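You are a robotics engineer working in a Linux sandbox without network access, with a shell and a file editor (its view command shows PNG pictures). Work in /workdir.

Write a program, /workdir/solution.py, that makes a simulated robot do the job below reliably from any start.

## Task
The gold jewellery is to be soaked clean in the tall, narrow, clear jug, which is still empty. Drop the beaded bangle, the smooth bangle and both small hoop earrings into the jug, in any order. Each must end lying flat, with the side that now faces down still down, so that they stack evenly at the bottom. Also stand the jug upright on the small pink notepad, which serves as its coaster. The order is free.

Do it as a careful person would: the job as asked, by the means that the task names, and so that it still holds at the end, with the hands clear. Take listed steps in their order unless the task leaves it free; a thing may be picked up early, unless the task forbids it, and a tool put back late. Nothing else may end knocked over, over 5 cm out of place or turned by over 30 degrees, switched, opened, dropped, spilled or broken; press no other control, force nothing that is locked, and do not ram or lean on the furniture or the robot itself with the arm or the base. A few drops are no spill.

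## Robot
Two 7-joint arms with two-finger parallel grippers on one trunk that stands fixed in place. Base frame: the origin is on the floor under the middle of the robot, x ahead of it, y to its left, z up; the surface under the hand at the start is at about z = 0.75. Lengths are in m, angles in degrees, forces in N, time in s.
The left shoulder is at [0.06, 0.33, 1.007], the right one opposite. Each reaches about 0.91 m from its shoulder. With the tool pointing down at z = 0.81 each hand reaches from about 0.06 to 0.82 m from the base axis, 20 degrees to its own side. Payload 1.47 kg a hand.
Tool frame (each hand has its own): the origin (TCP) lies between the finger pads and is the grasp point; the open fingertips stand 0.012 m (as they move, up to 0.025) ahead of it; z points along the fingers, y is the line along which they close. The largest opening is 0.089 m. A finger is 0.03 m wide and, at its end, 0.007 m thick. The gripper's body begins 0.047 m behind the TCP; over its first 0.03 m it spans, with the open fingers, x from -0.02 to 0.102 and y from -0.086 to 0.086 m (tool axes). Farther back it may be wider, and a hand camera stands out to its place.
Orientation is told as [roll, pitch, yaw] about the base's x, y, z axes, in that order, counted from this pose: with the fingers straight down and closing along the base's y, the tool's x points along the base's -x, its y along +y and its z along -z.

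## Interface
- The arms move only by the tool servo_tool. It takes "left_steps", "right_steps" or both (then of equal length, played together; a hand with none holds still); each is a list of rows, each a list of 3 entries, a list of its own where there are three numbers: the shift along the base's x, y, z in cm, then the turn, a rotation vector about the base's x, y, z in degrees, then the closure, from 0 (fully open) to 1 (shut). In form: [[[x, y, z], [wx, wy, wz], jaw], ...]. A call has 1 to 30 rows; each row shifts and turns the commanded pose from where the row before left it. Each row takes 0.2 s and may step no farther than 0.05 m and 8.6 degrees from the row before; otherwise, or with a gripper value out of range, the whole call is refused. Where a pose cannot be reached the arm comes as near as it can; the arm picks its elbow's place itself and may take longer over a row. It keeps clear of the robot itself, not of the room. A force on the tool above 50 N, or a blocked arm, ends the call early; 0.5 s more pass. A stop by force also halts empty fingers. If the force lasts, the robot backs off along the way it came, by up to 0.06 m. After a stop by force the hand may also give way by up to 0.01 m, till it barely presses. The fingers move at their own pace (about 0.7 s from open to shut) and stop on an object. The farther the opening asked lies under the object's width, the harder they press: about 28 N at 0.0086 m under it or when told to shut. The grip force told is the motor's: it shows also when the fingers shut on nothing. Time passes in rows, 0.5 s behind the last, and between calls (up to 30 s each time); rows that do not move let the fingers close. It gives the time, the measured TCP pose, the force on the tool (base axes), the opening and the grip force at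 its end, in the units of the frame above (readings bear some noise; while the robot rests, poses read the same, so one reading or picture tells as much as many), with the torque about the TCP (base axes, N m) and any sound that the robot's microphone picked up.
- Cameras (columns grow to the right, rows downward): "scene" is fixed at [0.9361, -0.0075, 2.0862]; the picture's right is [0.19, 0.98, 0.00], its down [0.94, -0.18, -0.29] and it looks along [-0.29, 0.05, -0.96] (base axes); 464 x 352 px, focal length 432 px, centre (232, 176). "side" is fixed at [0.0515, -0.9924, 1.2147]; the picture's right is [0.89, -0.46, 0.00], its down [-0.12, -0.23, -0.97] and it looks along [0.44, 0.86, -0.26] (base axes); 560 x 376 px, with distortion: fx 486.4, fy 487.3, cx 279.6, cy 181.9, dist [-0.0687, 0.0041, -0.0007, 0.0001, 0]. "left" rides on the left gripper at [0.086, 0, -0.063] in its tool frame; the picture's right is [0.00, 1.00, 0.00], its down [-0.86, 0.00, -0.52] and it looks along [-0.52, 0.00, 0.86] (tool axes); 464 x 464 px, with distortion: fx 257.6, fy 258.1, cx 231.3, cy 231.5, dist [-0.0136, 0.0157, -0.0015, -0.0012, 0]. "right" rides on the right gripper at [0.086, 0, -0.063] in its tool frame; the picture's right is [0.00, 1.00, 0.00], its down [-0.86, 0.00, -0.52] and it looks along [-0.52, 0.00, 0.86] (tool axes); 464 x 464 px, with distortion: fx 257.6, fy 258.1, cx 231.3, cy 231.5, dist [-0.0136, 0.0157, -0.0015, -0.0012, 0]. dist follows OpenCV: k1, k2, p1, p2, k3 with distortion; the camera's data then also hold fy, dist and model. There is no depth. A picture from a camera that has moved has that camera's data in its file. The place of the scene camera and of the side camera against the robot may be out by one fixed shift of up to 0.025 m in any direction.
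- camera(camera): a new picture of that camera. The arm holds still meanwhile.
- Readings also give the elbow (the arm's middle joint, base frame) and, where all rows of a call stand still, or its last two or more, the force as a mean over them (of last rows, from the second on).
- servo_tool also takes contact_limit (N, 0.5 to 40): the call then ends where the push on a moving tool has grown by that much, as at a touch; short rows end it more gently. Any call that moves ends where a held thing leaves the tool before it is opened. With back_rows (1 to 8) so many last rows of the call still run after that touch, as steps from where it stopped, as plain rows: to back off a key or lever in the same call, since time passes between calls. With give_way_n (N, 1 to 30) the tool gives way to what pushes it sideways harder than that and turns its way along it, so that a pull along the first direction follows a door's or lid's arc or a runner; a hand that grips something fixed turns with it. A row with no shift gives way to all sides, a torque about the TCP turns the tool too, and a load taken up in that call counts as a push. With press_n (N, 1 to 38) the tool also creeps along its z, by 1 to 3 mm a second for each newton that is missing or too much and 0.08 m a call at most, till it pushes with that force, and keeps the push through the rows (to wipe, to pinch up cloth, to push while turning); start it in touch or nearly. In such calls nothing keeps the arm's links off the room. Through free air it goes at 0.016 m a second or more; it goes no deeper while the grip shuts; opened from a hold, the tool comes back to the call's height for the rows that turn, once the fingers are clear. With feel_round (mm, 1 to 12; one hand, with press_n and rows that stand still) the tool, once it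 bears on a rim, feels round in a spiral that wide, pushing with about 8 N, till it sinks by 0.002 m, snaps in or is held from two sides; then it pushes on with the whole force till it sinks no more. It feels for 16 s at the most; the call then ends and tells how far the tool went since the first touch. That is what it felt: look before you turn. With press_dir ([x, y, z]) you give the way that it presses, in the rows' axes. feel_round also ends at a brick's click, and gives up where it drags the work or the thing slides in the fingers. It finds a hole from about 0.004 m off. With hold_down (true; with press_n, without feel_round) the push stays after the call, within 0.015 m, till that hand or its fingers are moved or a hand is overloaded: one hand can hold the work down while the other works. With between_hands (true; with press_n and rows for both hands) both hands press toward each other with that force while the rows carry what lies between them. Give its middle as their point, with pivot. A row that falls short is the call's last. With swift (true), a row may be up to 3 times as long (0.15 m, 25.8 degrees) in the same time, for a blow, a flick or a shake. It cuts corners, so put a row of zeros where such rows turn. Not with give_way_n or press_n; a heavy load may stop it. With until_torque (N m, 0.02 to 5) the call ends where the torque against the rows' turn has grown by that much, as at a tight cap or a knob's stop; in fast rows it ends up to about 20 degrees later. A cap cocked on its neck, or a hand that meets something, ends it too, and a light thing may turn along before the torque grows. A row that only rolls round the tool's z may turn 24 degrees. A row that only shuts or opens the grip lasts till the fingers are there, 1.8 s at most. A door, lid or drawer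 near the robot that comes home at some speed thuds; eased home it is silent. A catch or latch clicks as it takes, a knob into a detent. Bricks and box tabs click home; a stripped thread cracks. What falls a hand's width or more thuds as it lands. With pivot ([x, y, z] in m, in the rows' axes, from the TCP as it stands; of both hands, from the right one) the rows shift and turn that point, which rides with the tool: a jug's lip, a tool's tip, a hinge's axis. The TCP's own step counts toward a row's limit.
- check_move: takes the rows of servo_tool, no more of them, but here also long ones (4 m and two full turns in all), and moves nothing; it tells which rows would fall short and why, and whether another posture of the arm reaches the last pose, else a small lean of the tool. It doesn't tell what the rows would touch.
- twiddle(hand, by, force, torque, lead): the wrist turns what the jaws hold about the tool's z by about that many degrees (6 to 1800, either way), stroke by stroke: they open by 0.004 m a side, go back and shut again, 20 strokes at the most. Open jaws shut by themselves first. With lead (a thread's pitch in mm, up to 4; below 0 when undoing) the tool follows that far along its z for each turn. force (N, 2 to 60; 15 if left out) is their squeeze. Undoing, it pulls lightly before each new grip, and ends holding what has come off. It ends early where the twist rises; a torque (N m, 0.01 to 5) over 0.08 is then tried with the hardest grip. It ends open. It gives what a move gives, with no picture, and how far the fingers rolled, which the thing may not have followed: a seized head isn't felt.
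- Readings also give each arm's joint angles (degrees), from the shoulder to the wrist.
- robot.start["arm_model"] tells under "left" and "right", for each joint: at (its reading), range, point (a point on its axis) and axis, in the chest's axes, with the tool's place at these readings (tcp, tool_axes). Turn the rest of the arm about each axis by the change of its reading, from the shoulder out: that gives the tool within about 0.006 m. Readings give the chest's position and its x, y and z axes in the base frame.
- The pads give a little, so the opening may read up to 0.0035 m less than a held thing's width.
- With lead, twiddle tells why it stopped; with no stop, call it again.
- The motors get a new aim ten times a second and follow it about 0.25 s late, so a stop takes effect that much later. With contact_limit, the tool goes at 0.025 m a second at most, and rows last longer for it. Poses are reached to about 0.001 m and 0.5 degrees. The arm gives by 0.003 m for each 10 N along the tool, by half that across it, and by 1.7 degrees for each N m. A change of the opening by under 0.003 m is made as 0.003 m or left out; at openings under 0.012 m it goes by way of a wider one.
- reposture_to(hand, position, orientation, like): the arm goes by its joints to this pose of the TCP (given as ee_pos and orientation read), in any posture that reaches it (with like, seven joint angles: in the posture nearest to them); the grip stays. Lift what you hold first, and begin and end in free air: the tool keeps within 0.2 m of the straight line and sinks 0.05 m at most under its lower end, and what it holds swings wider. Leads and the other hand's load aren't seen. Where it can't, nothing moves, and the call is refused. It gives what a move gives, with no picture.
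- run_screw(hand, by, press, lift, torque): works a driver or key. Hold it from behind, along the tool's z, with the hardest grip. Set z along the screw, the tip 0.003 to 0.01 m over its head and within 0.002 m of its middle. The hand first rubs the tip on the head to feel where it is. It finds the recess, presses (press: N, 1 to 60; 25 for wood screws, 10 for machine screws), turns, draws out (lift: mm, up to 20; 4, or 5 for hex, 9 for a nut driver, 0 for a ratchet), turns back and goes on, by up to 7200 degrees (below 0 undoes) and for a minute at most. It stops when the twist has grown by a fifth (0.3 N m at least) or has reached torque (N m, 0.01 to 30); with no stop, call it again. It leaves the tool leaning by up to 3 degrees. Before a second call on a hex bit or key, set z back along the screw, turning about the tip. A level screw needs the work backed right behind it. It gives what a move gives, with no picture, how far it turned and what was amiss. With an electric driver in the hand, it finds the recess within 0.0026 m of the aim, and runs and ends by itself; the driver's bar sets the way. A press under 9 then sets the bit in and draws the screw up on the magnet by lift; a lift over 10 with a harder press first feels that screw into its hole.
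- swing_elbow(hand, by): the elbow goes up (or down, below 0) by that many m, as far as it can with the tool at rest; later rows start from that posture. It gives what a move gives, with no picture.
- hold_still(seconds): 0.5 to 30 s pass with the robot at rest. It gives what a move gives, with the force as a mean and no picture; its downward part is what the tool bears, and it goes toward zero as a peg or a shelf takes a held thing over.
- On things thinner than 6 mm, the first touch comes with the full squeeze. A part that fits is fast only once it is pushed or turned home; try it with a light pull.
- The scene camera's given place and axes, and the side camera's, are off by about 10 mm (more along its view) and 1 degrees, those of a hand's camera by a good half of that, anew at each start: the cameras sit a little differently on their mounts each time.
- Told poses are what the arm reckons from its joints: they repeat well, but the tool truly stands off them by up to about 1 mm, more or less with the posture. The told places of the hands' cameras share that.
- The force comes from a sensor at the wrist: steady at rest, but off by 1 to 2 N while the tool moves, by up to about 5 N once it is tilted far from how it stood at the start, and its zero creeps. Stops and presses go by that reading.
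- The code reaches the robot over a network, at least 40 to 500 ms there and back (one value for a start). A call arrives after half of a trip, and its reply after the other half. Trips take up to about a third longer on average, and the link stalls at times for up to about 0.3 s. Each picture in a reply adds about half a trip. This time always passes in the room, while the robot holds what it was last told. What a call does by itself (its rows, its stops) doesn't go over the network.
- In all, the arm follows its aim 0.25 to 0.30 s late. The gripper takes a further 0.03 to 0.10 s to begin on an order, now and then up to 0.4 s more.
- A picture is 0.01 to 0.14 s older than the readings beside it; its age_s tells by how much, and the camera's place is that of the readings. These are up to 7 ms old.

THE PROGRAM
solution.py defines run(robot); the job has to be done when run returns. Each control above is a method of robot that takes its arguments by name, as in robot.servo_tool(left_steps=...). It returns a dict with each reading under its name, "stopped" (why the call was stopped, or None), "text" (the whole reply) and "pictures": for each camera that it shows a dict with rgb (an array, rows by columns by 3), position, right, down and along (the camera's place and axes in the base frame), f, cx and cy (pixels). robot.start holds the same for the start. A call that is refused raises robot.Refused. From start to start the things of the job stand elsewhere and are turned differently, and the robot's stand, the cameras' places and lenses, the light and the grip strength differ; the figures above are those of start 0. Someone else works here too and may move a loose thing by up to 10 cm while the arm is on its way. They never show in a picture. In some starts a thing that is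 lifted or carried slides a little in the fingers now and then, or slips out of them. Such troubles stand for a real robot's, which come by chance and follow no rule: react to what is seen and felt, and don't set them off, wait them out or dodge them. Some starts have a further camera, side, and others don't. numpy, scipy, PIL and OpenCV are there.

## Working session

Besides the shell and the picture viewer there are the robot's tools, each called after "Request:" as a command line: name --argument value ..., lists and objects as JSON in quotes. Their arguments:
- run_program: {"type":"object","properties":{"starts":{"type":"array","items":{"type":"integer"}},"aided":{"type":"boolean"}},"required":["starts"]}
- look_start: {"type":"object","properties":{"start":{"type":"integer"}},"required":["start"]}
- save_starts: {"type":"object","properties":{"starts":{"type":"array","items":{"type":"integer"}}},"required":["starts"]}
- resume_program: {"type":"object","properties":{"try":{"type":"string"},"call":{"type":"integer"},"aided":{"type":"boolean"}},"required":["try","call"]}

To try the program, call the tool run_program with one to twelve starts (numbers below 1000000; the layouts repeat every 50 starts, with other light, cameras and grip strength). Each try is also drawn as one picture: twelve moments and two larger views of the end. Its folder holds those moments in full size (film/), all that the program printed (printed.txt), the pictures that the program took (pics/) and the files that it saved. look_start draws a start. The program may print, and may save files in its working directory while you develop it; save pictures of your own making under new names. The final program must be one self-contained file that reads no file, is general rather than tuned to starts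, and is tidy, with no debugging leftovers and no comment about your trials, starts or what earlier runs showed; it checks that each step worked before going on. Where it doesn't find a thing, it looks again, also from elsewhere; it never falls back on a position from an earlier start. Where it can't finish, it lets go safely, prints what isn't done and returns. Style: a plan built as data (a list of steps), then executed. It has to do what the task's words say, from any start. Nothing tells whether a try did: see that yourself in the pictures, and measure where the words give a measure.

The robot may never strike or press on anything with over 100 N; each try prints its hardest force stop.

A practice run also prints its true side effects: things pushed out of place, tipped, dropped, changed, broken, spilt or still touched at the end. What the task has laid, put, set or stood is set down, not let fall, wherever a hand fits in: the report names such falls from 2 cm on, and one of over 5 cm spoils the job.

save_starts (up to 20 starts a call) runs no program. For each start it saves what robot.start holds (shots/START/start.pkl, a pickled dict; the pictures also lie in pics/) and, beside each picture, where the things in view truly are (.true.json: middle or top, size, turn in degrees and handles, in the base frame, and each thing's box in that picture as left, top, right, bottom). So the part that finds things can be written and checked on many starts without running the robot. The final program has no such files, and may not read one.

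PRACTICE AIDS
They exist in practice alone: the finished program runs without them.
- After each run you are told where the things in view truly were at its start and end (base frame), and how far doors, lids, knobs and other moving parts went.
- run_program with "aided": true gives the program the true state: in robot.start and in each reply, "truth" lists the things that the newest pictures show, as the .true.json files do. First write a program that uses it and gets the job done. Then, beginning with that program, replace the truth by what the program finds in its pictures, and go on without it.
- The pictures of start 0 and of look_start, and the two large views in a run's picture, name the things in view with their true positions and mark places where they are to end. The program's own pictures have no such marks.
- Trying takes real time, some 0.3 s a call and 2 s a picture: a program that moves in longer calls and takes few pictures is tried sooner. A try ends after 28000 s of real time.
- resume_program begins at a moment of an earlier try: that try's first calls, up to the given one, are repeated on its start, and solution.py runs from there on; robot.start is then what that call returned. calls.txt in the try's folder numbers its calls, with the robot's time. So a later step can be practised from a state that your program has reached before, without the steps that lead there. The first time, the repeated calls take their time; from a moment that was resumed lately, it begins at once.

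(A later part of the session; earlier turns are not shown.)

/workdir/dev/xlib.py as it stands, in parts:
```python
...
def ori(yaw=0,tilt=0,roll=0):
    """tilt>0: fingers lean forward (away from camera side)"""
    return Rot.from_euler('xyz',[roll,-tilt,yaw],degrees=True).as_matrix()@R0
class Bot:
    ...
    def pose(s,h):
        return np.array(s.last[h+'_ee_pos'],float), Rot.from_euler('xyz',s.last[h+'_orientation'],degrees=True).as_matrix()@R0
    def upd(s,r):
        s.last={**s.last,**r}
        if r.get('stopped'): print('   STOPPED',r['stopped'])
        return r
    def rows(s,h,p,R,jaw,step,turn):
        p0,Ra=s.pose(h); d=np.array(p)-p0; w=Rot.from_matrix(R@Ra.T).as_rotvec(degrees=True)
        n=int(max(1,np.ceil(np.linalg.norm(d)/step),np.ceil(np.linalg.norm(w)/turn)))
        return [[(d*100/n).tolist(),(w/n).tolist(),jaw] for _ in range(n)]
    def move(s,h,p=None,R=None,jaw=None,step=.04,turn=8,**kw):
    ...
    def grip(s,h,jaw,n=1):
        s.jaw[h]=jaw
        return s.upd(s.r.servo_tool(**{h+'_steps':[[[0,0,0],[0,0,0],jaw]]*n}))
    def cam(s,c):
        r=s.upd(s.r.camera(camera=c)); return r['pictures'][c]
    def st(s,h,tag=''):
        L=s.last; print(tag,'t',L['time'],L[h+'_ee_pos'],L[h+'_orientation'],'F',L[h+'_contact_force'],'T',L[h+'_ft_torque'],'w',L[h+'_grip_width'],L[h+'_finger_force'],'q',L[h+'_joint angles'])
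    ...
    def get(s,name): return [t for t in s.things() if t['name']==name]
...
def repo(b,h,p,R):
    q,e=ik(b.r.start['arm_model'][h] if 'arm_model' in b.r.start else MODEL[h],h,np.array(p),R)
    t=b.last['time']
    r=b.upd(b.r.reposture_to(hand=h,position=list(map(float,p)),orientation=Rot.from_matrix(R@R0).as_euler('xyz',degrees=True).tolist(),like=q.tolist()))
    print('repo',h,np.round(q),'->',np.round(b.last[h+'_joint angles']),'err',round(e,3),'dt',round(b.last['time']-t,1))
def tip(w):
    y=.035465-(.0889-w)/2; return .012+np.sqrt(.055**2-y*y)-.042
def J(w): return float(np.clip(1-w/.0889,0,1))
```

Request:
run_program --starts '[19,21,10,20,29]' --aided true

```text
start 19: the program ran to its end; ended at 73 s after 55 calls; force stops 0; side effects: none; picture: runs/009_start19/film.png
truly, at the start (base frame, m): beaded bangle middle [0.593, 0.176, 0.755], turned 89.0 degrees; jug top [0.569, -0.083, 0.758], turned 151.0 degrees; plain bangle middle [0.41, 0.15, 0.753], turned -17.0 degrees; hoop earring middle [0.501, 0.166, 0.752], turned -64.0 degrees; hoop earring middle [0.405, 0.014, 0.752], turned -76.0 degrees; water jug middle [0.548, -0.071, 0.855], turned 151.0 degrees; spiral notepad middle [0.789, -0.03, 0.754], turned -120.0 degrees; trinket dish middle [0.643, 0.365, 0.759], turned 0.0 degrees; notebook cover middle [0.49, -0.473, 0.757], turned to 0.0 degrees (shut 178.0, open 0.0); scented candle middle [0.768, 0.247, 0.806], turned -40.0 degrees
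truly, at the end (base frame, m): beaded bangle middle [0.568, -0.071, 0.77], turned 80.0 degrees; jug top [0.569, -0.083, 0.758], turned 151.0 degrees; plain bangle middle [0.576, -0.088, 0.763], turned -8.0 degrees; hoop earring middle [0.536, -0.09, 0.76], turned -163.0 degrees; hoop earring middle [0.561, -0.115, 0.76], turned 1.0 degrees; water jug middle [0.548, -0.071, 0.855], turned 151.0 degrees; spiral notepad middle [0.789, -0.03, 0.754], turned -120.0 degrees; notebook cover middle [0.49, -0.473, 0.757], turned to 0.0 degrees (shut 178.0, open 0.0); ribbon marker middle [0.355, -0.546, 0.733]; green pen middle [0.513, -0.564, 0.763], turned -1.0 degrees; scented candle middle [0.768, 0.247, 0.806], turned -40.0 degrees
truly, parts that move: notebook cover turns from 178 (shut) to 0 (open) degrees: 0 at the start, 0 to 0 on the way, 0 at the end
repo right [ -4. -35.  -0. 123.  -0.  92. -94.] -> [ -4. -35.   0. 123.   0.  92. -94.] err 0.0 dt 2.0
repo left [  18.  -11.    0.   98.   -0.   92. -142.] -> [  19.  -11.   -1.   98.    0.   93. -141.] err 0.0 dt 1.7
hoop earring tilt 0 0.0352 27.4 [0.3, 0.1, 3.1]
  held [ 0.0004  0.0008 -0.0225] 1
   IN hoop earring [-32. -12.] 0.76 tilt 0 [0.757, 0.763]

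hoop earring tilt 0 0.0352 27.4 [-0.2, 0.0, 2.8]
  held [ 0.0002  0.0003 -0.0225] 1
   STOPPED stopped in row 3 (left hand): the held thing left the tool; the commanded pose is now the measured one
   IN hoop earring [-33.  -8.] 0.76 tilt 0 [0.757, 0.763]
   IN hoop earring [ -8. -32.] 0.76 tilt 0 [0.757, 0.763]

plain bangle tilt 0 0.0672 28.3 [-0.4, 0.4, 5.9]
  held [ 0.      0.0011 -0.0167] 0
   IN plain bangle [ 6. -6.] 0.763 tilt 4 [0.756, 0.771]
   IN hoop earring [-33.  -7.] 0.76 tilt 0 [0.757, 0.763]
   IN hoop earring [ -8. -32.] 0.76 tilt 0 [0.757, 0.763]

beaded bangle tilt 0 0.0721 27.3 [0.7, 0.4, 2.9]
  held [ 0.0006  0.0014 -0.0136] 0
   IN beaded bangle [-1. 12.] 0.77 tilt 12 [0.752, 0.788]
   IN plain bangle [ 7. -5.] 0.763 tilt 5 [0.756, 0.771]
   IN hoop earring [-33.  -7.] 0.76 tilt 0 [0.757, 0.763]
   IN hoop earring [ -8. -32.] 0.76 tilt 0 [0.757, 0.763]

   off left [-0.0353 -0.0131 -0.0013] [-9.8 26.3 -0.2]

start 21: the program ran to its end; ended at 102 s after 64 calls; force stops 0; side effects: none; picture: runs/009_start21/film.png
truly, at the start (base frame, m): beaded bangle middle [0.501, 0.198, 0.755], turned 58.0 degrees; jug top [0.565, -0.028, 0.758], turned 34.0 degrees; plain bangle middle [0.364, 0.298, 0.753], turned 0.0 degrees; hoop earring middle [0.608, 0.23, 0.752], turned 108.0 degrees; hoop earring middle [0.335, 0.096, 0.752], turned -127.0 degrees; water jug middle [0.585, -0.014, 0.855], turned 34.0 degrees; spiral notepad middle [0.796, -0.024, 0.754], turned 41.0 degrees; trinket dish middle [0.593, 0.365, 0.759], turned 0.0 degrees; scented candle middle [0.718, 0.247, 0.806], turned -40.0 degrees; scented candle middle [0.762, 0.342, 0.806], turned 0.0 degrees; round tray middle [0.775, 0.288, 0.757], turned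 0.0 degrees; scented candle middle [0.815, 0.268, 0.8], turned -75.0 degrees
truly, at the end (base frame, m): beaded bangle middle [0.567, -0.043, 0.77], turned 58.0 degrees; jug top [0.565, -0.028, 0.758], turned 34.0 degrees; plain bangle middle [0.548, -0.021, 0.763], turned -11.0 degrees; hoop earring middle [0.592, -0.024, 0.76], turned 28.0 degrees; hoop earring middle [0.545, -0.048, 0.76], turned 148.0 degrees; water jug middle [0.585, -0.014, 0.855], turned 34.0 degrees; spiral notepad middle [0.796, -0.024, 0.754], turned 41.0 degrees; scented candle middle [0.732, 0.247, 0.806], turned -39.0 degrees; notebook cover middle [0.44, -0.473, 0.757], turned to 0.0 degrees (shut 178.0, open 0.0); green pen middle [0.463, -0.564, 0.763], turned -1.0 degrees; ribbon marker middle [0.305, -0.546, 0.733]; scented candle middle [0.816, 0.268, 0.8], turned -75.0 degrees
truly, parts that move: notebook cover turns from 178 (shut) to 0 (open) degrees: 0 at the start, 0 to 0 on the way, 0 at the end
repo right [ -4. -35.  -0. 123.  -0.  92. -94.] -> [ -4. -35.  -0. 123.   0.  92. -94.] err 0.0 dt 2.0
repo left [  18.  -11.    0.   98.   -0.   92. -142.] -> [  19.  -11.   -0.   98.   -0.   93. -142.] err 0.0 dt 6.9
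hoop earring tilt 0 0.0352 27.8 [0.5, 0.6, 6.7]
  held [-0.0022 -0.0002 -0.0216] 7
   IN hoop earring [16. -3.] 0.76 tilt 0 [0.757, 0.763]

hoop earring tilt 0 0.0352 28.0 [-0.8, 0.4, 3.0]
   STOPPED stopped in row 5 (left hand): the held thing left the tool; the commanded pose is now the measured one
   off left [-0.0001 -0.0001 -0.0426] [0. 0. 0.]
  held [ 0.1081  0.1421 -0.1894] 98
hoop earring tilt 180 0.0352 27.4 [0.3, 0.0, 2.1]
  held [ 0.0003  0.001  -0.0211] 177
   IN hoop earring [26.  4.] 0.76 tilt 0 [0.757, 0.763]
   IN hoop earring [-22. -20.] 0.76 tilt 180 [0.757, 0.763]

plain bangle tilt 0 0.0637 28.2 [-1.2, 0.9, 7.6]
  held [-0.002   0.0007 -0.0154] 4
   IN plain bangle [-17.   8.] 0.763 tilt 5 [0.756, 0.771]
   IN hoop earring [27.  4.] 0.76 tilt 0 [0.757, 0.763]
   IN hoop earring [-21. -20.] 0.76 tilt 180 [0.757, 0.763]

beaded bangle tilt 0 0.0759 27.7 [0.4, -0.2, 2.6]
  held [ 0.0004  0.0014 -0.0111] 0
   IN beaded bangle [  2. -15.] 0.77 tilt 10 [0.754, 0.786]
   IN plain bangle [-17.   7.] 0.763 tilt 5 [0.756, 0.771]
   IN hoop earring [27.  4.] 0.76 tilt 0 [0.757, 0.763]
   IN hoop earring [-20. -20.] 0.76 tilt 180 [0.757, 0.763]

   off left [-0.0225 -0.0091 -0.0005] [-6.  17.  -0.3]

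start 10: the program ran to its end; ended at 230 s after 129 calls; force stops 18, the hardest at 66 N; side effects: jug is still touched; jug does not stay where it was left; picture: runs/009_start10/film.png
truly, at the start (base frame, m): beaded bangle middle [0.622, 0.275, 0.755], turned 0.0 degrees; jug top [0.55, 0.05, 0.758], turned 0.0 degrees; plain bangle middle [0.463, 0.293, 0.753], turned 80.0 degrees; hoop earring middle [0.59, 0.16, 0.752], turned 169.0 degrees; hoop earring middle [0.476, 0.157, 0.752], turned 132.0 degrees; water jug middle [0.574, 0.05, 0.855], turned 0.0 degrees; spiral notepad middle [0.608, -0.122, 0.754], turned -141.0 degrees; trinket dish middle [0.643, 0.365, 0.759], turned 0.0 degrees
truly, at the end (base frame, m): beaded bangle middle [0.672, 0.289, 0.755], turned -14.0 degrees; jug top [0.477, 0.054, 1.041], turned -49.0 degrees; plain bangle middle [0.482, 0.293, 0.753], turned 73.0 degrees; hoop earring middle [0.569, 0.121, 0.752], turned 58.0 degrees; hoop earring middle [0.476, 0.157, 0.752], turned 132.0 degrees; water jug middle [0.534, 0.04, 1.122], turned -49.0 degrees; spiral notepad middle [0.608, -0.122, 0.754], turned -141.0 degrees; scented candle middle [0.774, 0.248, 0.806], turned -41.0 degrees; notebook cover middle [0.49, -0.473, 0.757], turned to 0.0 degrees (shut 178.0, open 0.0); trinket dish middle [0.645, 0.367, 0.759], turned -1.0 degrees; ribbon marker middle [0.355, -0.546, 0.733]; scented candle middle [0.871, 0.268, 0.8], turned -76.0 degrees; green pen middle [0.513, -0.564, 0.763], turned -1.0 degrees; scented candle middle [0.819, 0.343, 0.806], turned -1.0 degrees
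truly, parts that move: notebook cover turns from 178 (shut) to 0 (open) degrees: 0 at the start, 0 to 0 on the way, 0 at the end
   STOPPED stopped in row 6 (left hand): the force on the tool passed its limit at 52 N (the readings are from after the stop); the commanded pose is now the measured one
   off left [0.0209 0.     0.0578] [ 1.5 -0.2  0.1]
   STOPPED stopped in row 20 (left hand): the force on the tool passed its limit at 53 N (the readings are from after the stop); the commanded pose is now the measured one
   off left [ 0.0268 -0.0009  0.0545] [ 3.1 -1.9  0.2]
plain bangle tilt 0 0.0 22.5 [0.2, 1.6, 2.9]
   off left [0.0164 0.0021 0.0253] [ 1.8 -1.2  0.1]
   off left [-0.0178 -0.0017 -0.0306] [-2.2  2.1 -0.2]
  held [-0.0691  0.2434 -0.248 ] 0
   STOPPED stopped in row 6 (left hand): the force on the tool passed its limit at 56 N (the readings are from after the stop); the commanded pose is now the measured one
   off left [ 0.0185 -0.0015  0.0545] [ 2.2 -1.  -0.3]
   STOPPED stopped in row 29 (left hand): the force on the tool passed its limit at 50 N (the readings are from after the stop); the commanded pose is now the measured one
   off left [ 0.023  -0.0001  0.0414] [ 3.4 -1.8  0.1]
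beaded bangle tilt 0 0.0 22.8 [-3.1, 0.0, 2.2]
   off left [0.0078 0.0035 0.0142] [ 0.7  0.1 -0.3]
   off left [-0.0077 -0.0028 -0.018 ] [-1.1  0.9  0.4]
  held [ 0.0821  0.2247 -0.2457] 0
   STOPPED stopped in row 6 (left hand): the arm was blocked (hand on something outside); the commanded pose is now the measured one
   off left [0.0168 0.0037 0.041 ] [ 4.2 -2.9  0.1]
   STOPPED stopped in row 23 (left hand): the force on the tool passed its limit at 52 N (the readings are from after the stop); the commanded pose is now the measured one
   off left [0.0183 0.0054 0.041 ] [ 4.  -1.3  0.2]
beaded bangle tilt 0 0.0 22.9 [-1.5, 1.4, -0.4]
   off left [0.007  0.0021 0.0114] [ 0.8 -0.2 -0.1]
   off left [-0.0066 -0.0019 -0.0164] [-1.1  0.8  0.1]
  held [ 0.1115  0.2379 -0.2478] 0
   STOPPED stopped in row 6 (left hand): the arm was blocked (hand on something outside); the commanded pose is now the measured one
   off left [ 0.0132 -0.0009  0.0396] [ 3.4 -1.7 -0.1]
   STOPPED stopped in row 22 (left hand): the arm was blocked (hand on something outside); the commanded pose is now the measured one
   off left [ 0.0139 -0.0015  0.0398] [ 3.9 -1.4  0.1]
beaded bangle tilt 0 0.0 23.1 [-4.2, -2.0, 0.4]
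   off left [0.006  0.007  0.0096] [ 0.5  0.2 -0.1]
   off left [-0.0057 -0.0046 -0.0157] [-1.1  0.4  0.1]
  held [ 0.1212  0.2373 -0.2467] 0
   off left [-0.0197  0.0065  0.0145] [-1.4  3.1 -0.3]

start 20: the program ran to its end; ended at 72 s after 55 calls; force stops 0; side effects: none; picture: runs/009_start20/film.png
truly, at the start (base frame, m): beaded bangle middle [0.638, 0.243, 0.755], turned 87.0 degrees; jug top [0.547, -0.05, 0.758], turned 79.0 degrees; plain bangle middle [0.438, 0.268, 0.753], turned 63.0 degrees; hoop earring middle [0.577, 0.155, 0.752], turned -59.0 degrees; hoop earring middle [0.66, 0.153, 0.752], turned 22.0 degrees; water jug middle [0.552, -0.026, 0.855], turned 79.0 degrees; spiral notepad middle [0.791, -0.023, 0.754], turned -150.0 degrees; trinket dish middle [0.693, 0.365, 0.759], turned 0.0 degrees; scented candle middle [0.818, 0.247, 0.806], turned -40.0 degrees
truly, at the end (base frame, m): beaded bangle middle [0.553, -0.064, 0.77], turned 86.0 degrees; jug top [0.547, -0.05, 0.758], turned 79.0 degrees; plain bangle middle [0.544, -0.042, 0.765], turned -68.0 degrees; hoop earring middle [0.52, -0.063, 0.76], turned -158.0 degrees; hoop earring middle [0.579, -0.037, 0.76], turned 24.0 degrees; water jug middle [0.552, -0.026, 0.855], turned 79.0 degrees; spiral notepad middle [0.791, -0.023, 0.754], turned -150.0 degrees; notebook cover middle [0.54, -0.473, 0.757], turned to 0.0 degrees (shut 178.0, open 0.0); ribbon marker middle [0.405, -0.546, 0.733]
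truly, parts that move: notebook cover turns from 178 (shut) to 0 (open) degrees: 0 at the start, 0 to 0 on the way, 0 at the end
repo right [ -4. -35.  -0. 123.   0.  92. -94.] -> [ -4. -35.  -0. 123.  -0.  92. -94.] err 0.0 dt 2.2
repo left [  18.  -11.   -0.   98.   -0.   92. -142.] -> [  18.  -11.    0.   99.   -0.   92. -142.] err 0.0 dt 1.3
hoop earring tilt 0 0.0352 28.1 [-0.7, 0.6, 2.6]
  held [ 0.0006  0.0011 -0.0226] 0
   IN hoop earring [-27. -11.] 0.76 tilt 0 [0.757, 0.763]

hoop earring tilt 0 0.0352 27.6 [-0.5, 0.5, 2.9]
  held [-0.001  -0.0014 -0.0224] 0
   IN hoop earring [-27. -11.] 0.76 tilt 0 [0.757, 0.763]
   IN hoop earring [31. 13.] 0.76 tilt 0 [0.757, 0.763]

plain bangle tilt 0 0.0679 27.8 [0.0, -0.6, 4.1]
  held [-0.0009 -0.0001 -0.0163] 0
   IN plain bangle [-3.  8.] 0.765 tilt 180 [0.761, 0.769]
   IN hoop earring [-27. -14.] 0.76 tilt 0 [0.757, 0.763]
   IN hoop earring [33. 13.] 0.76 tilt 0 [0.757, 0.763]

beaded bangle tilt 0 0.072 27.7 [0.7, -0.6, 3.1]
  held [ 0.0003 -0.0001 -0.0129] 1
   IN beaded bangle [  6. -14.] 0.77 tilt 13 [0.751, 0.79]
   IN plain bangle [-3.  8.] 0.765 tilt 180 [0.761, 0.769]
   IN hoop earring [-27. -13.] 0.76 tilt 0 [0.757, 0.763]
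   IN hoop earring [32. 13.] 0.76 tilt 0 [0.757, 0.763]

   off left [-0.0217 -0.0066 -0.0017] [-5.7 15.4  0.2]

start 29: the program ran to its end; ended at 84 s after 55 calls; force stops 0; side effects: none; picture: runs/009_start29/film.png
truly, at the start (base frame, m): beaded bangle middle [0.672, 0.325, 0.755], turned 0.0 degrees; jug top [0.556, -0.003, 0.758], turned 38.0 degrees; plain bangle middle [0.465, 0.286, 0.753], turned 128.0 degrees; hoop earring middle [0.584, 0.27, 0.752], turned -34.0 degrees; hoop earring middle [0.59, 0.156, 0.752], turned -7.0 degrees; water jug middle [0.575, 0.012, 0.855], turned 38.0 degrees; spiral notepad middle [0.804, -0.034, 0.754], turned 126.0 degrees; trinket dish middle [0.693, 0.415, 0.759], turned 0.0 degrees
truly, at the end (base frame, m): beaded bangle middle [0.559, -0.011, 0.773], turned 4.0 degrees; jug top [0.556, -0.003, 0.758], turned 38.0 degrees; plain bangle middle [0.555, -0.002, 0.765], turned 124.0 degrees; hoop earring middle [0.524, -0.01, 0.76], turned -149.0 degrees; hoop earring middle [0.578, 0.006, 0.76], turned 20.0 degrees; water jug middle [0.575, 0.012, 0.855], turned 38.0 degrees; spiral notepad middle [0.804, -0.034, 0.754], turned 126.0 degrees; notebook cover middle [0.54, -0.423, 0.757], turned to 0.0 degrees (shut 178.0, open 0.0); ribbon marker middle [0.405, -0.496, 0.733]; green pen middle [0.563, -0.514, 0.763], turned -1.0 degrees; scented candle middle [0.818, 0.297, 0.806], turned -40.0 degrees
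truly, parts that move: notebook cover turns from 178 (shut) to 0 (open) degrees: 0 at the start, 0 to 0 on the way, 0 at the end
repo right [ -4. -35.  -0. 123.  -0.  92. -94.] -> [ -4. -35.  -0. 123.  -0.  92. -94.] err 0.0 dt 1.9
repo left [  18.  -11.   -0.   98.    0.   92. -142.] -> [  16.  -11.    2.   98.    0.   93. -142.] err 0.0 dt 6.8
hoop earring tilt 0 0.0354 26.9 [0.2, -0.2, 3.0]
  held [ 0.0005  0.0007 -0.0235] 1
   IN hoop earring [-32.  -7.] 0.76 tilt 0 [0.757, 0.763]

hoop earring tilt 0 0.0354 26.2 [-0.2, -0.1, 5.1]
  held [ 0.0001  0.0003 -0.0231] 0
   IN hoop earring [-32.  -7.] 0.76 tilt 0 [0.757, 0.763]
   IN hoop earring [22.  9.] 0.76 tilt 0 [0.757, 0.763]

plain bangle tilt 0 0.0636 26.7 [-0.2, 0.1, 3.8]
  held [-0.0005  0.0003 -0.0172] 0
   IN plain bangle [-1.  1.] 0.765 tilt 0 [0.761, 0.769]
   IN hoop earring [-32.  -7.] 0.76 tilt 0 [0.757, 0.763]
   IN hoop earring [22.  9.] 0.76 tilt 0 [0.757, 0.763]

beaded bangle tilt 0 0.0721 26.9 [0.5, 1.2, 4.4]
  held [ 0.0007  0.0008 -0.0133] 0
   IN beaded bangle [ 3. -8.] 0.773 tilt 8 [0.759, 0.788]
   IN plain bangle [-1.  1.] 0.765 tilt 0 [0.761, 0.769]
   IN hoop earring [-32.  -7.] 0.76 tilt 0 [0.757, 0.763]
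   IN hoop earring [22.  9.] 0.76 tilt 0 [0.757, 0.763]

   off left [-0.0149 -0.0057 -0.0008] [-4.4 12.3 -0. ]
```

```bash
cd /workdir; cat > dev/drop.py <<'E'
W={'hoop earring':.035,'plain bangle':.068,'beaded bangle':.074}
def setup(robot):
    b=Bot(robot); h='left'
    p,R=b.pose('right'); b.move('right',[p[0],p[1],1.12]); repo(b,'right',[.35,-.35,1.12],ori(-90))
    p,R=b.pose(h); b.move(h,[p[0],p[1]-.01,1.12]); repo(b,h,[.42,.12,1.15],ori(20)); b.cam(h)
    return b
def near(b,name,g): return min(b.get(name),key=lambda u:np.linalg.norm(np.array(u['centre'][:2])-g[:2]))
def pick(b,t,yaw,ask=0,h='left'):
    w=W[t['name']]; g=np.array(t['centre'][:2]); R=ori(yaw); wo=min(.0889,w+.018)
    z0=.75+max(0,t['centre'][2]-.756-.004)
    b.move(h,[*g,.83],R,jaw=J(wo)); b.move(h,[*g,z0+tip(wo)+.005],R)
    b.move(h,[*g,z0+tip(w)-.001],R,step=.002)
    b.grip(h,J(ask)); r=b.move(h,[*g,.80],R,step=.015)
    return not r['stopped']
E
cat > dev/e6.py <<'E'
def run(robot):
    b=setup(robot); h='left'; rng=np.random.default_rng(0)
    C=np.array([.45,.16]); 
    pos={'plain bangle':np.array([.42,.29]),'hoop earring':np.array([.38,.04]),'beaded bangle':np.array([.6,.11])}
    for name,rels,home in [('hoop earring',[0,90,0,90,0,90,0,90,0,0],[.38,.08]),('plain bangle',[0,5,10,15,20,25,30,35,40,45],[.42,.27]),('beaded bangle',[0,8,16,24,32,40],[.55,.1])]:
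        C=np.array(home)
        for rel in rels:
            b.move(h,[*(pos[name]-[.05,0]),.95],ori(20)); b.cam(h)
            t=near(b,name,pos[name]); yaw=(t['yaw']+90+rel+10)%180-10
            pos[name]=np.array(t['centre'][:2])
            if not pick(b,t,yaw): continue
            w=W[name]; R=ori(yaw)
            r=b.move(h,[*C,.955+tip(w)],R)
            if r['stopped']: continue
            b.move(h,[*C,.955+tip(w)],R); t0=near(b,name,C); wr=b.last['left_grip_width']; held=(np.array(t0['centre'])-b.pose(h)[0])@R
            b.grip(h,J(min(.0889,w+.018))); b.upd(robot.hold_still(seconds=.5)); t1=near(b,name,C)
            d=(np.array(t1['centre'])-t0['centre'])@R
            print(name[:5],'rel',rel,'gap',round((t0['yaw']-yaw)%360),'w',wr,'held',np.round(held*1000),t0['tilt'],'-> d',np.round(d[:2]*1000),'dyaw',round((t1['yaw']-t0['yaw']+180)%360-180),'tilt',t1['tilt'])
            pos[name]=np.array(t1['centre'][:2])
E
cat dev/xlib.py dev/drop.py dev/e6.py > solution.py
```

```text
(no output)
```

Request:
run_program --starts '[27]' --aided true

```text
start 27: the program ran to its end; ended at 442 s after 291 calls; force stops 3, the hardest at 50 N; side effects: hoop on the floor; picture: runs/010_start27/film.png
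truly, at the start (base frame, m): beaded bangle middle [0.603, 0.112, 0.755], turned -163.0 degrees; jug top [0.538, -0.136, 0.758], turned -15.0 degrees; plain bangle middle [0.425, 0.289, 0.753], turned 13.0 degrees; hoop earring middle [0.556, 0.22, 0.752], turned 160.0 degrees; hoop earring middle [0.384, 0.04, 0.752], turned -157.0 degrees; water jug middle [0.561, -0.142, 0.855], turned -15.0 degrees; spiral notepad middle [0.791, 0.005, 0.754], turned 179.0 degrees; trinket dish middle [0.643, 0.365, 0.759], turned 0.0 degrees; scented candle middle [0.768, 0.247, 0.806], turned -40.0 degrees; notebook cover middle [0.49, -0.473, 0.757], turned to 0.0 degrees (shut 178.0, open 0.0)
truly, at the end (base frame, m): beaded bangle middle [0.551, 0.105, 0.755], turned -145.0 degrees; jug top [0.538, -0.136, 0.758], turned -15.0 degrees; plain bangle middle [0.416, 0.281, 0.753], turned -115.0 degrees; hoop earring middle [0.556, 0.22, 0.752], turned 160.0 degrees; hoop earring middle [0.363, 0.294, 0.002], turned 126.0 degrees; water jug middle [0.561, -0.142, 0.855], turned -15.0 degrees; spiral notepad middle [0.791, 0.005, 0.754], turned 179.0 degrees; scented candle middle [0.768, 0.247, 0.806], turned -40.0 degrees; trinket dish middle [0.643, 0.365, 0.759], turned 0.0 degrees; scented candle middle [0.812, 0.342, 0.806], turned 0.0 degrees; round tray middle [0.825, 0.288, 0.757], turned 0.0 degrees; scented candle middle [0.865, 0.268, 0.8], turned -75.0 degrees; notebook cover middle [0.49, -0.473, 0.757], turned to 0.0 degrees (shut 178.0, open 0.0); ribbon marker middle [0.355, -0.546, 0.733]; green pen middle [0.513, -0.564, 0.763], turned -1.0 degrees
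truly, parts that move: notebook cover turns from 178 (shut) to 0 (open) degrees: 0 at the start, 0 to 0 on the way, 0 at the end
90 gap 0 w 0.0 held [-182. -112.  977.] 0 -> d [0. 0.] dyaw 0 tilt 0
hoop  rel 0 gap 90 w 0.0 held [-112.  183.  977.] 0 -> d [0. 0.] dyaw 0 tilt 0
   STOPPED stopped in row 1 (left hand): the force on the tool passed its limit at 50 N (the readings are from after the stop); the commanded pose is now the measured one
hoop  rel 90 gap 0 w 0.0 held [-183. -111.  977.] 0 -> d [0. 0.] dyaw 0 tilt 0
   STOPPED stopped in row 14 (left hand): the arm was blocked (forearm on something outside); the commanded pose is now the measured one
hoop  rel 0 gap 90 w 0.0 held [-111.  183.  978.] 0 -> d [0. 0.] dyaw 0 tilt 0
hoop  rel 90 gap 0 w 0.0 held [-183. -112.  977.] 0 -> d [0. 0.] dyaw 0 tilt 0
   STOPPED stopped in row 1 (left hand): the force on the tool passed its limit at 50 N (the readings are from after the stop); the commanded pose is now the measured one
hoop  rel 0 gap 90 w 0.0 held [-112.  184.  977.] 0 -> d [0. 0.] dyaw 0 tilt 0
   STOPPED stopped in row 6 (left hand): the arm was blocked (forearm on something outside); the commanded pose is now the measured one
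   off left [ 0.0034 -0.0109 -0.0006] [ 0.2  0.1 -0.8]
hoop  rel 0 gap 90 w 0.0 held [-112.  183.  977.] 0 -> d [0. 0.] dyaw 0 tilt 0
plain rel 0 gap 269 w 0.068 held [ 0. -0. 17.] 0 -> d [0. 0.] dyaw 0 tilt 0
plain rel 5 gap 264 w 0.0677 held [-1.  0. 16.] 0 -> d [0. 6.] dyaw -3 tilt 0
plain rel 10 gap 260 w 0.0667 held [-1. -1. 16.] 0 -> d [-8. 24.] dyaw -7 tilt 0
plain rel 15 gap 255 w 0.0657 held [-0.  0. 17.] 0 -> d [0. 0.] dyaw -13 tilt 0
plain rel 20 gap 247 w 0.0634 held [-2. -0. 17.] 0 -> d [-0.  1.] dyaw 3 tilt 0
plain rel 25 gap 247 w 0.0634 held [ 0. -0. 17.] 1 -> d [-1. 17.] dyaw -135 tilt 180
plain rel 30 gap 62 w 0.0653 held [-1.  0. 17.] 180 -> d [0. 0.] dyaw 15 tilt 180
plain rel 35 gap 235 w 0.0667 held [ 1.  0. 17.] 180 -> d [-1. 10.] dyaw 8 tilt 180
plain rel 40 gap 231 w 0.0677 held [ 1. -0. 16.] 179 -> d [ -1. -12.] dyaw 3 tilt 180
plain rel 45 gap 225 w 0.068 held [-0.  0. 16.] 180 -> d [-0. 12.] dyaw 0 tilt 180
beade rel 0 gap 89 w 0.0769 held [ 1. -1. 12.] 0 -> d [-0.  1.] dyaw 0 tilt 0
beade rel 8 gap 82 w 0.0759 held [-0.  0. 11.] 0 -> d [-2.  6.] dyaw 0 tilt 0
beade rel 16 gap 73 w 0.0739 held [-0.  0. 13.] 0 -> d [ -0. -11.] dyaw -1 tilt 0
beade rel 24 gap 67 w 0.0723 held [ 0. -0. 13.] 0 -> d [1. 2.] dyaw 11 tilt 0
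beade rel 32 gap 59 w 0.0752 held [-0. -0. 12.] 0 -> d [0. 0.] dyaw 8 tilt 0
beade rel 40 gap 50 w 0.0766 held [ 0. -0. 11.] 1 -> d [-1. -5.] dyaw 0 tilt 0
```

```bash
cd /workdir; head -8 runs/010_start27/printed.txt | cut -c1-150; cat >> dev/drop.py <<'E'
Z=[0,0,0]
def trial(b,name,pos,C,rel,mode,H=.955,h='left'):
    robot=b.r
    b.move(h,[*(pos-[.05,0]),.92],ori(20))
    if not [u for u in b.get(name) if np.linalg.norm(np.array(u['centre'][:2])-pos)<.01]: b.cam(h)
    t=near(b,name,pos); yaw=(t['yaw']+90+rel+10)%180-10
    pos=np.array(t['centre'][:2])
    if t['centre'][2]<.7 or pos[0]>.7: return None,'gone'
    w=W[name]; R=ori(yaw); wo=min(.0889,w+.018)
    if not pick(b,t,yaw): return pos,'slip'
    r=b.move(h,[*C,H+tip(w)],R)
    if r['stopped']: return pos,'slip'
    b.move(h,[*C,H+tip(w)],R); wr=b.last['left_grip_width']; extra=''
    if mode.startswith('light'):
        b.grip(h,J(wr-.0006)); extra=f"F{b.last['left_finger_force']:.0f}"
    t0=near(b,name,C)
    S=lambda rows,**k: b.upd(robot.servo_tool(**{h+'_steps':rows},**k))
    if mode in('full','lightfull'): b.grip(h,0)
    elif mode=='small': b.grip(h,J(wr+.004))
    elif mode=='up': S([[[0,0,0],Z,b.jaw[h]],[[0,0,2],Z,0],[[0,0,2],Z,0]]); b.jaw[h]=0
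    elif mode=='row': S([[[0,0,.01],Z,0],[[0,0,.01],Z,0]]); b.jaw[h]=0
    elif mode=='swift': S([[[0,0,.01],Z,0],[[0,0,.01],Z,0]],swift=True); b.jaw[h]=0
    else: b.grip(h,J(wo))
    b.upd(robot.hold_still(seconds=.5)); t1=near(b,name,C)
    d=(np.array(t1['centre'])-t0['centre'])@R
    return np.array(t1['centre'][:2]),f"({d[0]*1000:.0f},{d[1]*1000:.0f}){extra}"+('FLIP' if abs(t1['tilt']-t0['tilt'])>90 else '')
E
cat > dev/e6.py <<'E'
def run(robot):
    b=setup(robot); name='plain bangle'; pos=np.array([.35,.16]); C=np.array([.47,.08]); res={}
    for k in range(7):
        for mode in ['full','small','lightfull','up','swift']:
            if pos is None: break
            pos,s=trial(b,name,pos,C,[0,22.5][k%2],mode); res.setdefault(mode,[]).append(s)
    for m,v in res.items(): print(m,' '.join(v))
E
cat dev/xlib.py dev/drop.py dev/e6.py > solution.py
```

```text
repo right [ -4. -35.   0. 123.   0.  92. -94.] -> [ -4. -35.  -0. 123.  -0.  92. -94.] err 0.0 dt 2.4
repo left [  30.  -10.   -0.   97.    0.   92. -130.] -> [  30.  -10.    0.   97.   -0.   92. -130.] err 0.0 dt 1.6
hoop  rel 0 gap 90 w 0.032 held [-2.  0. 22.] 0 -> d [-203.  -68.] dyaw -77 tilt 0
   STOPPED stopped in row 12 (left hand): the arm was blocked (forearm on something outside); the commanded pose is now the measured one
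   off left [ 0.0081 -0.0318  0.0015] [ -0.5  -0.5 -13.1]
hoop  rel 90 gap 0 w 0.0 held [-182. -112.  978.] 0 -> d [0. 0.] dyaw 0 tilt 0
   STOPPED stopped in row 14 (left hand): the arm was blocked (forearm on something outside); the commanded pose is now the measured one
   off left [ 0.0044 -0.0123 -0.0002] [-0.3 -0.  -5.5]
```

Request:
run_program --starts '[30]' --aided true

```text
start 30: the program ran to its end; ended at 556 s after 362 calls; force stops 0; side effects: none; picture: runs/011_start30/film.png
truly, at the start (base frame, m): beaded bangle middle [0.536, 0.188, 0.755], turned 178.0 degrees; jug top [0.543, -0.151, 0.758], turned 12.0 degrees; plain bangle middle [0.347, 0.161, 0.753], turned -77.0 degrees; hoop earring middle [0.617, 0.224, 0.752], turned 177.0 degrees; hoop earring middle [0.363, 0.038, 0.752], turned -4.0 degrees; water jug middle [0.567, -0.146, 0.855], turned 12.0 degrees; spiral notepad middle [0.736, 0.024, 0.754], turned 115.0 degrees; trinket dish middle [0.593, 0.365, 0.759], turned 0.0 degrees; scented candle middle [0.718, 0.247, 0.806], turned -40.0 degrees; scented candle middle [0.762, 0.342, 0.806], turned 0.0 degrees
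truly, at the end (base frame, m): beaded bangle middle [0.536, 0.188, 0.755], turned 178.0 degrees; jug top [0.543, -0.151, 0.758], turned 12.0 degrees; plain bangle middle [0.462, 0.079, 0.753], turned -172.0 degrees; hoop earring middle [0.617, 0.224, 0.752], turned 177.0 degrees; hoop earring middle [0.363, 0.038, 0.752], turned -4.0 degrees; water jug middle [0.567, -0.146, 0.855], turned 12.0 degrees; spiral notepad middle [0.736, 0.024, 0.754], turned 115.0 degrees; scented candle middle [0.718, 0.247, 0.806], turned -40.0 degrees; trinket dish middle [0.593, 0.365, 0.759], turned 0.0 degrees; notebook cover middle [0.44, -0.473, 0.757], turned to 0.0 degrees (shut 178.0, open 0.0); green pen middle [0.463, -0.564, 0.763], turned -1.0 degrees; round tray middle [0.775, 0.288, 0.757], turned 0.0 degrees; scented candle middle [0.762, 0.342, 0.806], turned 0.0 degrees; scented candle middle [0.815, 0.268, 0.8], turned -75.0 degrees; ribbon marker middle [0.305, -0.546, 0.733]
truly, parts that move: notebook cover turns from 178 (shut) to 0 (open) degrees: 0 at the start, 0 to 0 on the way, 0 at the end
repo right [ -4. -35.   0. 123.   0.  92. -94.] -> [ -4. -35.   0. 123.   0.  92. -94.] err 0.0 dt 2.1
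repo left [  30.  -10.   -0.   97.   -0.   92. -130.] -> [  30.  -10.    0.   97.    0.   93. -130.] err 0.0 dt 2.1
   STOPPED stopped in row 3 (left hand): the arm was blocked (upper arm on something outside); the commanded pose is now the measured one
   off left [-0.0459  0.      0.0854] [-0.5  0.3 74. ]
   STOPPED stopped in row 10 (left hand): the arm was blocked (upper arm on something outside); the commanded pose is now the measured one
full (0,8) (-1,12) (3,-0) (-44,-39)FLIP (0,-8) (20,21) (-0,2)
small (3,8) (2,6) (-0,26) (0,0) (1,-2) (-5,-18) (0,-11)
lightfull (0,0)F0 (0,0)F0 (0,0)F0 (0,0)F0 (-1,0)F0 (0,0)F0 (0,0)F0
up (-1,32)FLIP (-2,-0) (1,-1) (-4,-53)FLIP (-6,18) (0,0) (1,-48)FLIP
swift (8,16) (-14,3) (0,0) (1,-34)FLIP (0,0) (-2,-26) (-0,9)
```

```bash
cd /workdir; python3 - <<'E'
s=open('dev/drop.py').read()
s=s.replace('''    if mode.startswith('light'):
        b.grip(h,J(wr-.0006)); extra=f"F{b.last['left_finger_force']:.0f}"
    t0=near(b,name,C)
''','''    t0=near(b,name,C)
    if mode.startswith('light'):
        b.grip(h,J(wr-float(mode[5:])/1000)); extra=f"F{b.last['left_finger_force']:.0f}"+('fell' if near(b,name,C)['centre'][2]<.8 else '')
''').replace("if mode in('full','lightfull')","if mode=='full' or mode.startswith('light')").replace("b.move(h,[*(pos-[.05,0]),.92],ori(20))","b.move(h,[*pos,.90],ori(20))")
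open('dev/drop.py','w').write(s)
E
cat > dev/e6.py <<'E'
def run(robot):
    b=setup(robot); name='plain bangle'; pos=np.array([.43,.09]); C=np.array([.53,.06]); res={}
    pos=np.array(b.get(name)[0]['centre'][:2])
    for k in range(6):
        for mode in ['light0.6','light1.2','light2','light3.5']:
            if pos is None: break
            pos,s=trial(b,name,pos,C,[0,22.5][k%2],mode); res.setdefault(mode,[]).append(s)
    for m,v in res.items(): print(m,' '.join(v))
E
cat dev/xlib.py dev/drop.py dev/e6.py > solution.py
```

```text
(no output)
```

Request:
run_program --starts '[32]' --aided true

```text
start 32: the program ran to its end; ended at 369 s after 269 calls; force stops 0; side effects: none; picture: runs/012_start32/film.png
truly, at the start (base frame, m): beaded bangle middle [0.589, 0.258, 0.755], turned -10.0 degrees; jug top [0.481, -0.186, 0.758], turned 49.0 degrees; plain bangle middle [0.395, 0.099, 0.753], turned 177.0 degrees; hoop earring middle [0.488, 0.299, 0.752], turned -79.0 degrees; hoop earring middle [0.388, 0.014, 0.752], turned -148.0 degrees; water jug middle [0.497, -0.168, 0.855], turned 49.0 degrees; spiral notepad middle [0.816, -0.035, 0.754], turned -152.0 degrees; notebook cover middle [0.49, -0.473, 0.757], turned to 0.0 degrees (shut 178.0, open 0.0); trinket dish middle [0.643, 0.365, 0.759], turned 0.0 degrees; scented candle middle [0.768, 0.247, 0.806], turned -40.0 degrees
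truly, at the end (base frame, m): beaded bangle middle [0.589, 0.258, 0.755], turned -10.0 degrees; jug top [0.481, -0.186, 0.758], turned 49.0 degrees; plain bangle middle [0.544, 0.061, 0.753], turned 153.0 degrees; hoop earring middle [0.488, 0.299, 0.752], turned -79.0 degrees; hoop earring middle [0.388, 0.014, 0.752], turned -148.0 degrees; water jug middle [0.497, -0.168, 0.855], turned 49.0 degrees; spiral notepad middle [0.816, -0.035, 0.754], turned -152.0 degrees; scented candle middle [0.768, 0.247, 0.806], turned -40.0 degrees; trinket dish middle [0.643, 0.365, 0.759], turned 0.0 degrees; notebook cover middle [0.49, -0.473, 0.757], turned to 0.0 degrees (shut 178.0, open 0.0); round tray middle [0.825, 0.288, 0.757], turned 0.0 degrees; ribbon marker middle [0.355, -0.546, 0.733]; scented candle middle [0.865, 0.268, 0.8], turned -75.0 degrees; scented candle middle [0.812, 0.342, 0.806], turned 0.0 degrees; green pen middle [0.513, -0.564, 0.763], turned -1.0 degrees
truly, parts that move: notebook cover turns from 178 (shut) to 0 (open) degrees: 0 at the start, 0 to 0 on the way, 0 at the end
repo right [ -4. -35.  -0. 123.   0.  92. -94.] -> [ -4. -35.  -0. 123.  -0.  92. -94.] err 0.0 dt 2.7
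repo left [  30.  -10.   -0.   97.   -0.   92. -130.] -> [  30.  -10.   -0.   97.    0.   93. -130.] err 0.0 dt 1.6
light0.6 (4,12)F0fell (-13,-17)F0fell (-2,11)F0fell (3,-54)F0fellFLIP (-1,6)F0fell (-2,54)F0fellFLIP
light1.2 (0,0)F0fell (-3,-44)F0fellFLIP (4,12)F0fell (-9,-0)F0fell (1,0)F0fell (1,18)F0fell
light2 (-9,12)F16FLIP (-1,1)F17 (1,0)F16 (10,39)F16FLIP (0,0)F17 (0,0)F17
light3.5 (-0,28)F18 (4,21)F18 (14,22)F18 (1,0)F17 (-1,1)F17 (1,-13)F18
```

```bash
cd /workdir; cat > dev/drop2.py <<'E'
W={'hoop earring':.035,'plain bangle':.068,'beaded bangle':.077}
Z=[0,0,0]
def setup(robot):
    b=Bot(robot); h='left'
    p,R=b.pose('right'); b.move('right',[p[0],p[1],1.12]); repo(b,'right',[.35,-.35,1.12],ori(-90))
    p,R=b.pose(h); b.move(h,[p[0],p[1]-.01,1.12]); repo(b,h,[.42,.12,1.15],ori(20)); b.cam(h)
    return b
def near(b,name,g): return min(b.get(name),key=lambda u:np.linalg.norm(np.array(u['centre'][:2])-g[:2]))
def path(b,h,legs,**kw):
    p0,Ra=b.pose(h); rows=[]
    for p,R,jaw,step in legs:
        d=np.array(p)-p0; w=Rot.from_matrix(R@Ra.T).as_rotvec(degrees=True)
        n=int(max(1,np.ceil(np.linalg.norm(d)/step),np.ceil(np.linalg.norm(w)/8.4)))
        rows+=[[(d*100/n).tolist(),(w/n).tolist(),jaw] for _ in range(n)]; p0,Ra=np.array(p),R; b.jaw[h]=jaw
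    while rows:
        r=b.upd(b.r.servo_tool(**{h+'_steps':rows[:30]},**kw)); rows=rows[30:]
        if r['stopped']: break
    return r
def trial(b,name,pos,C,rel=0,light=None,inside=False,dz=-.001,lean=0,H=.955,ask=None,rows=None,wopen=.0889,h='left',dx=0):
    robot=b.r
    if not [u for u in b.get(name) if np.linalg.norm(np.array(u['centre'][:2])-pos)<.01]: b.cam(h)
    t=near(b,name,pos); per={'hoop earring':180,'plain bangle':45,'beaded bangle':45}[name]
    y0=100 if lean else 10
    if lean: y0=130-(per-45)/2
    yaw=(t['yaw']+90+(rel if t['tilt']<90 else -rel)-y0)%per+y0-(20 if per==180 and not lean else 0)*0
    pos=np.array(t['centre'][:2])
    if t['centre'][2]<.7 or not(.36<pos[0]<.7 and -.1<pos[1]<.27): return None,'gone'
    w=W[name]; R=ori(yaw,-lean); wo=min(.0889,w+.016); shut=1 if ask is None else J(ask)
    if inside: w=.036 if name[0]=='p' else .034; wo=.02; shut=0
    def at(xy,z):
        low=R[:,2]*tip(w)-R[:,0]*.015*np.sign(R[2,0])*(lean!=0)
        if lean: return np.array([*xy,z])-low+R[:,0]*0+np.array([*(R[:2,2]/np.linalg.norm(R[:2,2])),0])*.002*np.sign(45-abs(lean))*-1
        return np.array([*xy,z])-low+R[:,0]*dx
    g=at(pos,.75+dz)
    path(b,h,[(g+[0,0,.06],R,J(wo),.048),(g+[0,0,.008],R,J(wo),.03),(g,R,J(wo),.004)])
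    b.grip(h,shut); wr=b.last['left_grip_width']
    if light is not None:
        b.grip(h,J(wr+.005)); b.grip(h,J(wr-light))
    jaw=b.jaw[h]; top=at(C,H)
    r=path(b,h,[(g+[0,0,.01],R,jaw,.01),(top,R,jaw,.048),(top,R,jaw,.048)])
    t0=near(b,name,C); F=b.last['left_finger_force']
    if r['stopped'] or t0['centre'][2]<.78: b.grip(h,J(wo)); return np.array(t0['centre'][:2]),f'slip'
    if rows: b.upd(robot.servo_tool(**{h+'_steps':rows[0](jaw,R)},**rows[1])); b.jaw[h]=0
    else: b.grip(h,1-shut if inside else J(wopen))
    b.upd(robot.hold_still(seconds=.5)); t1=near(b,name,C)
    ex=np.cross(R[:,1],[0,0,-1]); d=np.array(t1['centre'])-t0['centre']
    return np.array(t1['centre'][:2]),f"({d@ex*1000:.0f},{d@R[:,1]*1000:.0f})"+(f"F{F:.0f}" if light is not None or ask else '')+(f"t{t0['tilt']}" if 1<t0['tilt']<179 else '')+('FLIP' if abs(t1['tilt']-t0['tilt'])>90 else '')
def series(b,name,pos,C,modes,n):
    res={}
    for k in range(n):
        for lab,m in modes.items():
            if pos is None: break
            m=dict(m)
            if isinstance(m.get('rel'),list): m['rel']=m['rel'][k%len(m['rel'])]
            pos,s=trial(b,name,pos,C,**m); res.setdefault(lab,[]).append(s)
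    for m,v in res.items(): print(name[:5],m,' '.join(v))
    return pos
E
cat > dev/e7.py <<'E'
def run(robot):
    b=setup(robot); name='plain bangle'; C=np.array([.53,.06])
    pos=np.array(b.get(name)[0]['centre'][:2]); A=[0,22.5]
    series(b,name,pos,C,{'light.7':dict(rel=A,light=.0007),'inside':dict(rel=A,inside=True),'tip':dict(rel=A,dz=.002),'low':dict(rel=A,H=.85)},8)
E
cat dev/xlib.py dev/drop2.py dev/e7.py > solution.py
```

```text
(no output)
```

Request:
run_program --starts '[32]' --aided true

```text
start 32: the program ran to its end; ended at 279 s after 172 calls; force stops 0; side effects: none; picture: runs/013_start32/film.png
truly, at the start (base frame, m): beaded bangle middle [0.589, 0.258, 0.755], turned -10.0 degrees; jug top [0.481, -0.186, 0.758], turned 49.0 degrees; plain bangle middle [0.395, 0.099, 0.753], turned 177.0 degrees; hoop earring middle [0.488, 0.299, 0.752], turned -79.0 degrees; hoop earring middle [0.388, 0.014, 0.752], turned -148.0 degrees; water jug middle [0.497, -0.168, 0.855], turned 49.0 degrees; spiral notepad middle [0.816, -0.035, 0.754], turned -152.0 degrees; notebook cover middle [0.49, -0.473, 0.757], turned to 0.0 degrees (shut 178.0, open 0.0); trinket dish middle [0.643, 0.365, 0.759], turned 0.0 degrees; scented candle middle [0.768, 0.247, 0.806], turned -40.0 degrees
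truly, at the end (base frame, m): beaded bangle middle [0.589, 0.258, 0.755], turned -10.0 degrees; jug top [0.481, -0.186, 0.758], turned 49.0 degrees; plain bangle middle [0.526, 0.06, 0.753], turned -49.0 degrees; hoop earring middle [0.488, 0.299, 0.752], turned -79.0 degrees; hoop earring middle [0.388, 0.014, 0.752], turned -148.0 degrees; water jug middle [0.497, -0.168, 0.855], turned 49.0 degrees; spiral notepad middle [0.816, -0.035, 0.754], turned -152.0 degrees; scented candle middle [0.768, 0.247, 0.806], turned -40.0 degrees; trinket dish middle [0.643, 0.365, 0.759], turned 0.0 degrees; round tray middle [0.825, 0.288, 0.757], turned 0.0 degrees; scented candle middle [0.865, 0.268, 0.8], turned -75.0 degrees; scented candle middle [0.812, 0.342, 0.806], turned 0.0 degrees; notebook cover middle [0.49, -0.473, 0.757], turned to 0.0 degrees (shut 178.0, open 0.0); ribbon marker middle [0.355, -0.546, 0.733]; green pen middle [0.513, -0.564, 0.763], turned -1.0 degrees
truly, parts that move: notebook cover turns from 178 (shut) to 0 (open) degrees: 0 at the start, 0 to 0 on the way, 0 at the end
repo right [ -4. -35.  -0. 123.   0.  92. -94.] -> [ -4. -35.  -0. 123.  -0.  92. -94.] err 0.0 dt 2.7
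repo left [  30.  -10.   -0.   97.   -0.   92. -130.] -> [  30.  -10.   -0.   97.   -0.   92. -130.] err 0.0 dt 1.5
   STOPPED stopped in row 1 (left hand): the held thing left the tool; the commanded pose is now the measured one
   STOPPED stopped in row 4 (left hand): the held thing left the tool; the commanded pose is now the measured one
   STOPPED stopped in row 1 (left hand): the held thing left the tool; the commanded pose is now the measured one
plain light.7 (0,0)F2 (-1,-0)F2 (4,22)F3 slip (0,2)F1 (0,0)F2 (-0,1)F3 (0,0)F2
plain inside slip slip slip slip slip slip slip slip
plain tip (6,-11) (1,57)FLIP (0,-6)t177FLIP (-35,33)FLIP (-1,-58)FLIP (0,0) (-0,-10)t6FLIP (1,-22)FLIP
plain low (-1,4) (-1,2) (1,1) (-2,1) (-0,1)t5 (0,0) (-0,-1) (2,1)
```

```bash
cd /workdir; cat > dev/e7.py <<'E'
def run(robot):
    b=setup(robot); h='left'; C=np.array([.53,.04]); A=[0,22.5]
    name='plain bangle'; pos=np.array(b.get(name)[0]['centre'][:2]); R=ori(20)
    b.move(h,[*pos,.83],R,jaw=J(.02)); b.move(h,[*pos,.75+.0235],R,step=.01); b.grip(h,0); b.st(h,'inside'); b.cam(h); print(near(b,name,pos))
    b.move(h,[*pos,.80],R,step=.005); b.st(h,'inside'); b.cam(h); print(near(b,name,pos)); b.move(h,[*pos,.776],R,step=.005); b.grip(h,J(.02)); b.move(h,[*pos,.85],R)
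    def park(name,pos,to):
        if pos is not None: trial(b,name,pos,np.array(to),H=.752)
    pos=series(b,name,pos,C,{'light.4':dict(rel=A,light=.0004),'light.7 deep':dict(rel=A,light=.0007,dz=-.004),'light.7 small':dict(rel=A,light=.0007,wopen=.073)},8)
    park(name,pos,[.39,.2])
    name='beaded bangle'; b.move(h,[.5,.15,1.0],R); b.cam(h); pos=np.array(b.get(name)[0]['centre'][:2])
    pos=series(b,name,pos,C,{'light.7':dict(rel=A,light=.0007)},12)
    park(name,pos,[.59,.26])
    name='hoop earring'; pos=np.array([.388,.014]); b.move(h,[.4,.05,1.0],R); b.cam(h)
    series(b,name,pos,C,{'rel90':dict(rel=90,light=.0007,H=.915),'rel0':dict(rel=0,light=.0007,H=.915)},10)
E
cat dev/xlib.py dev/drop2.py dev/e7.py > solution.py
```

```text
(no output)
```

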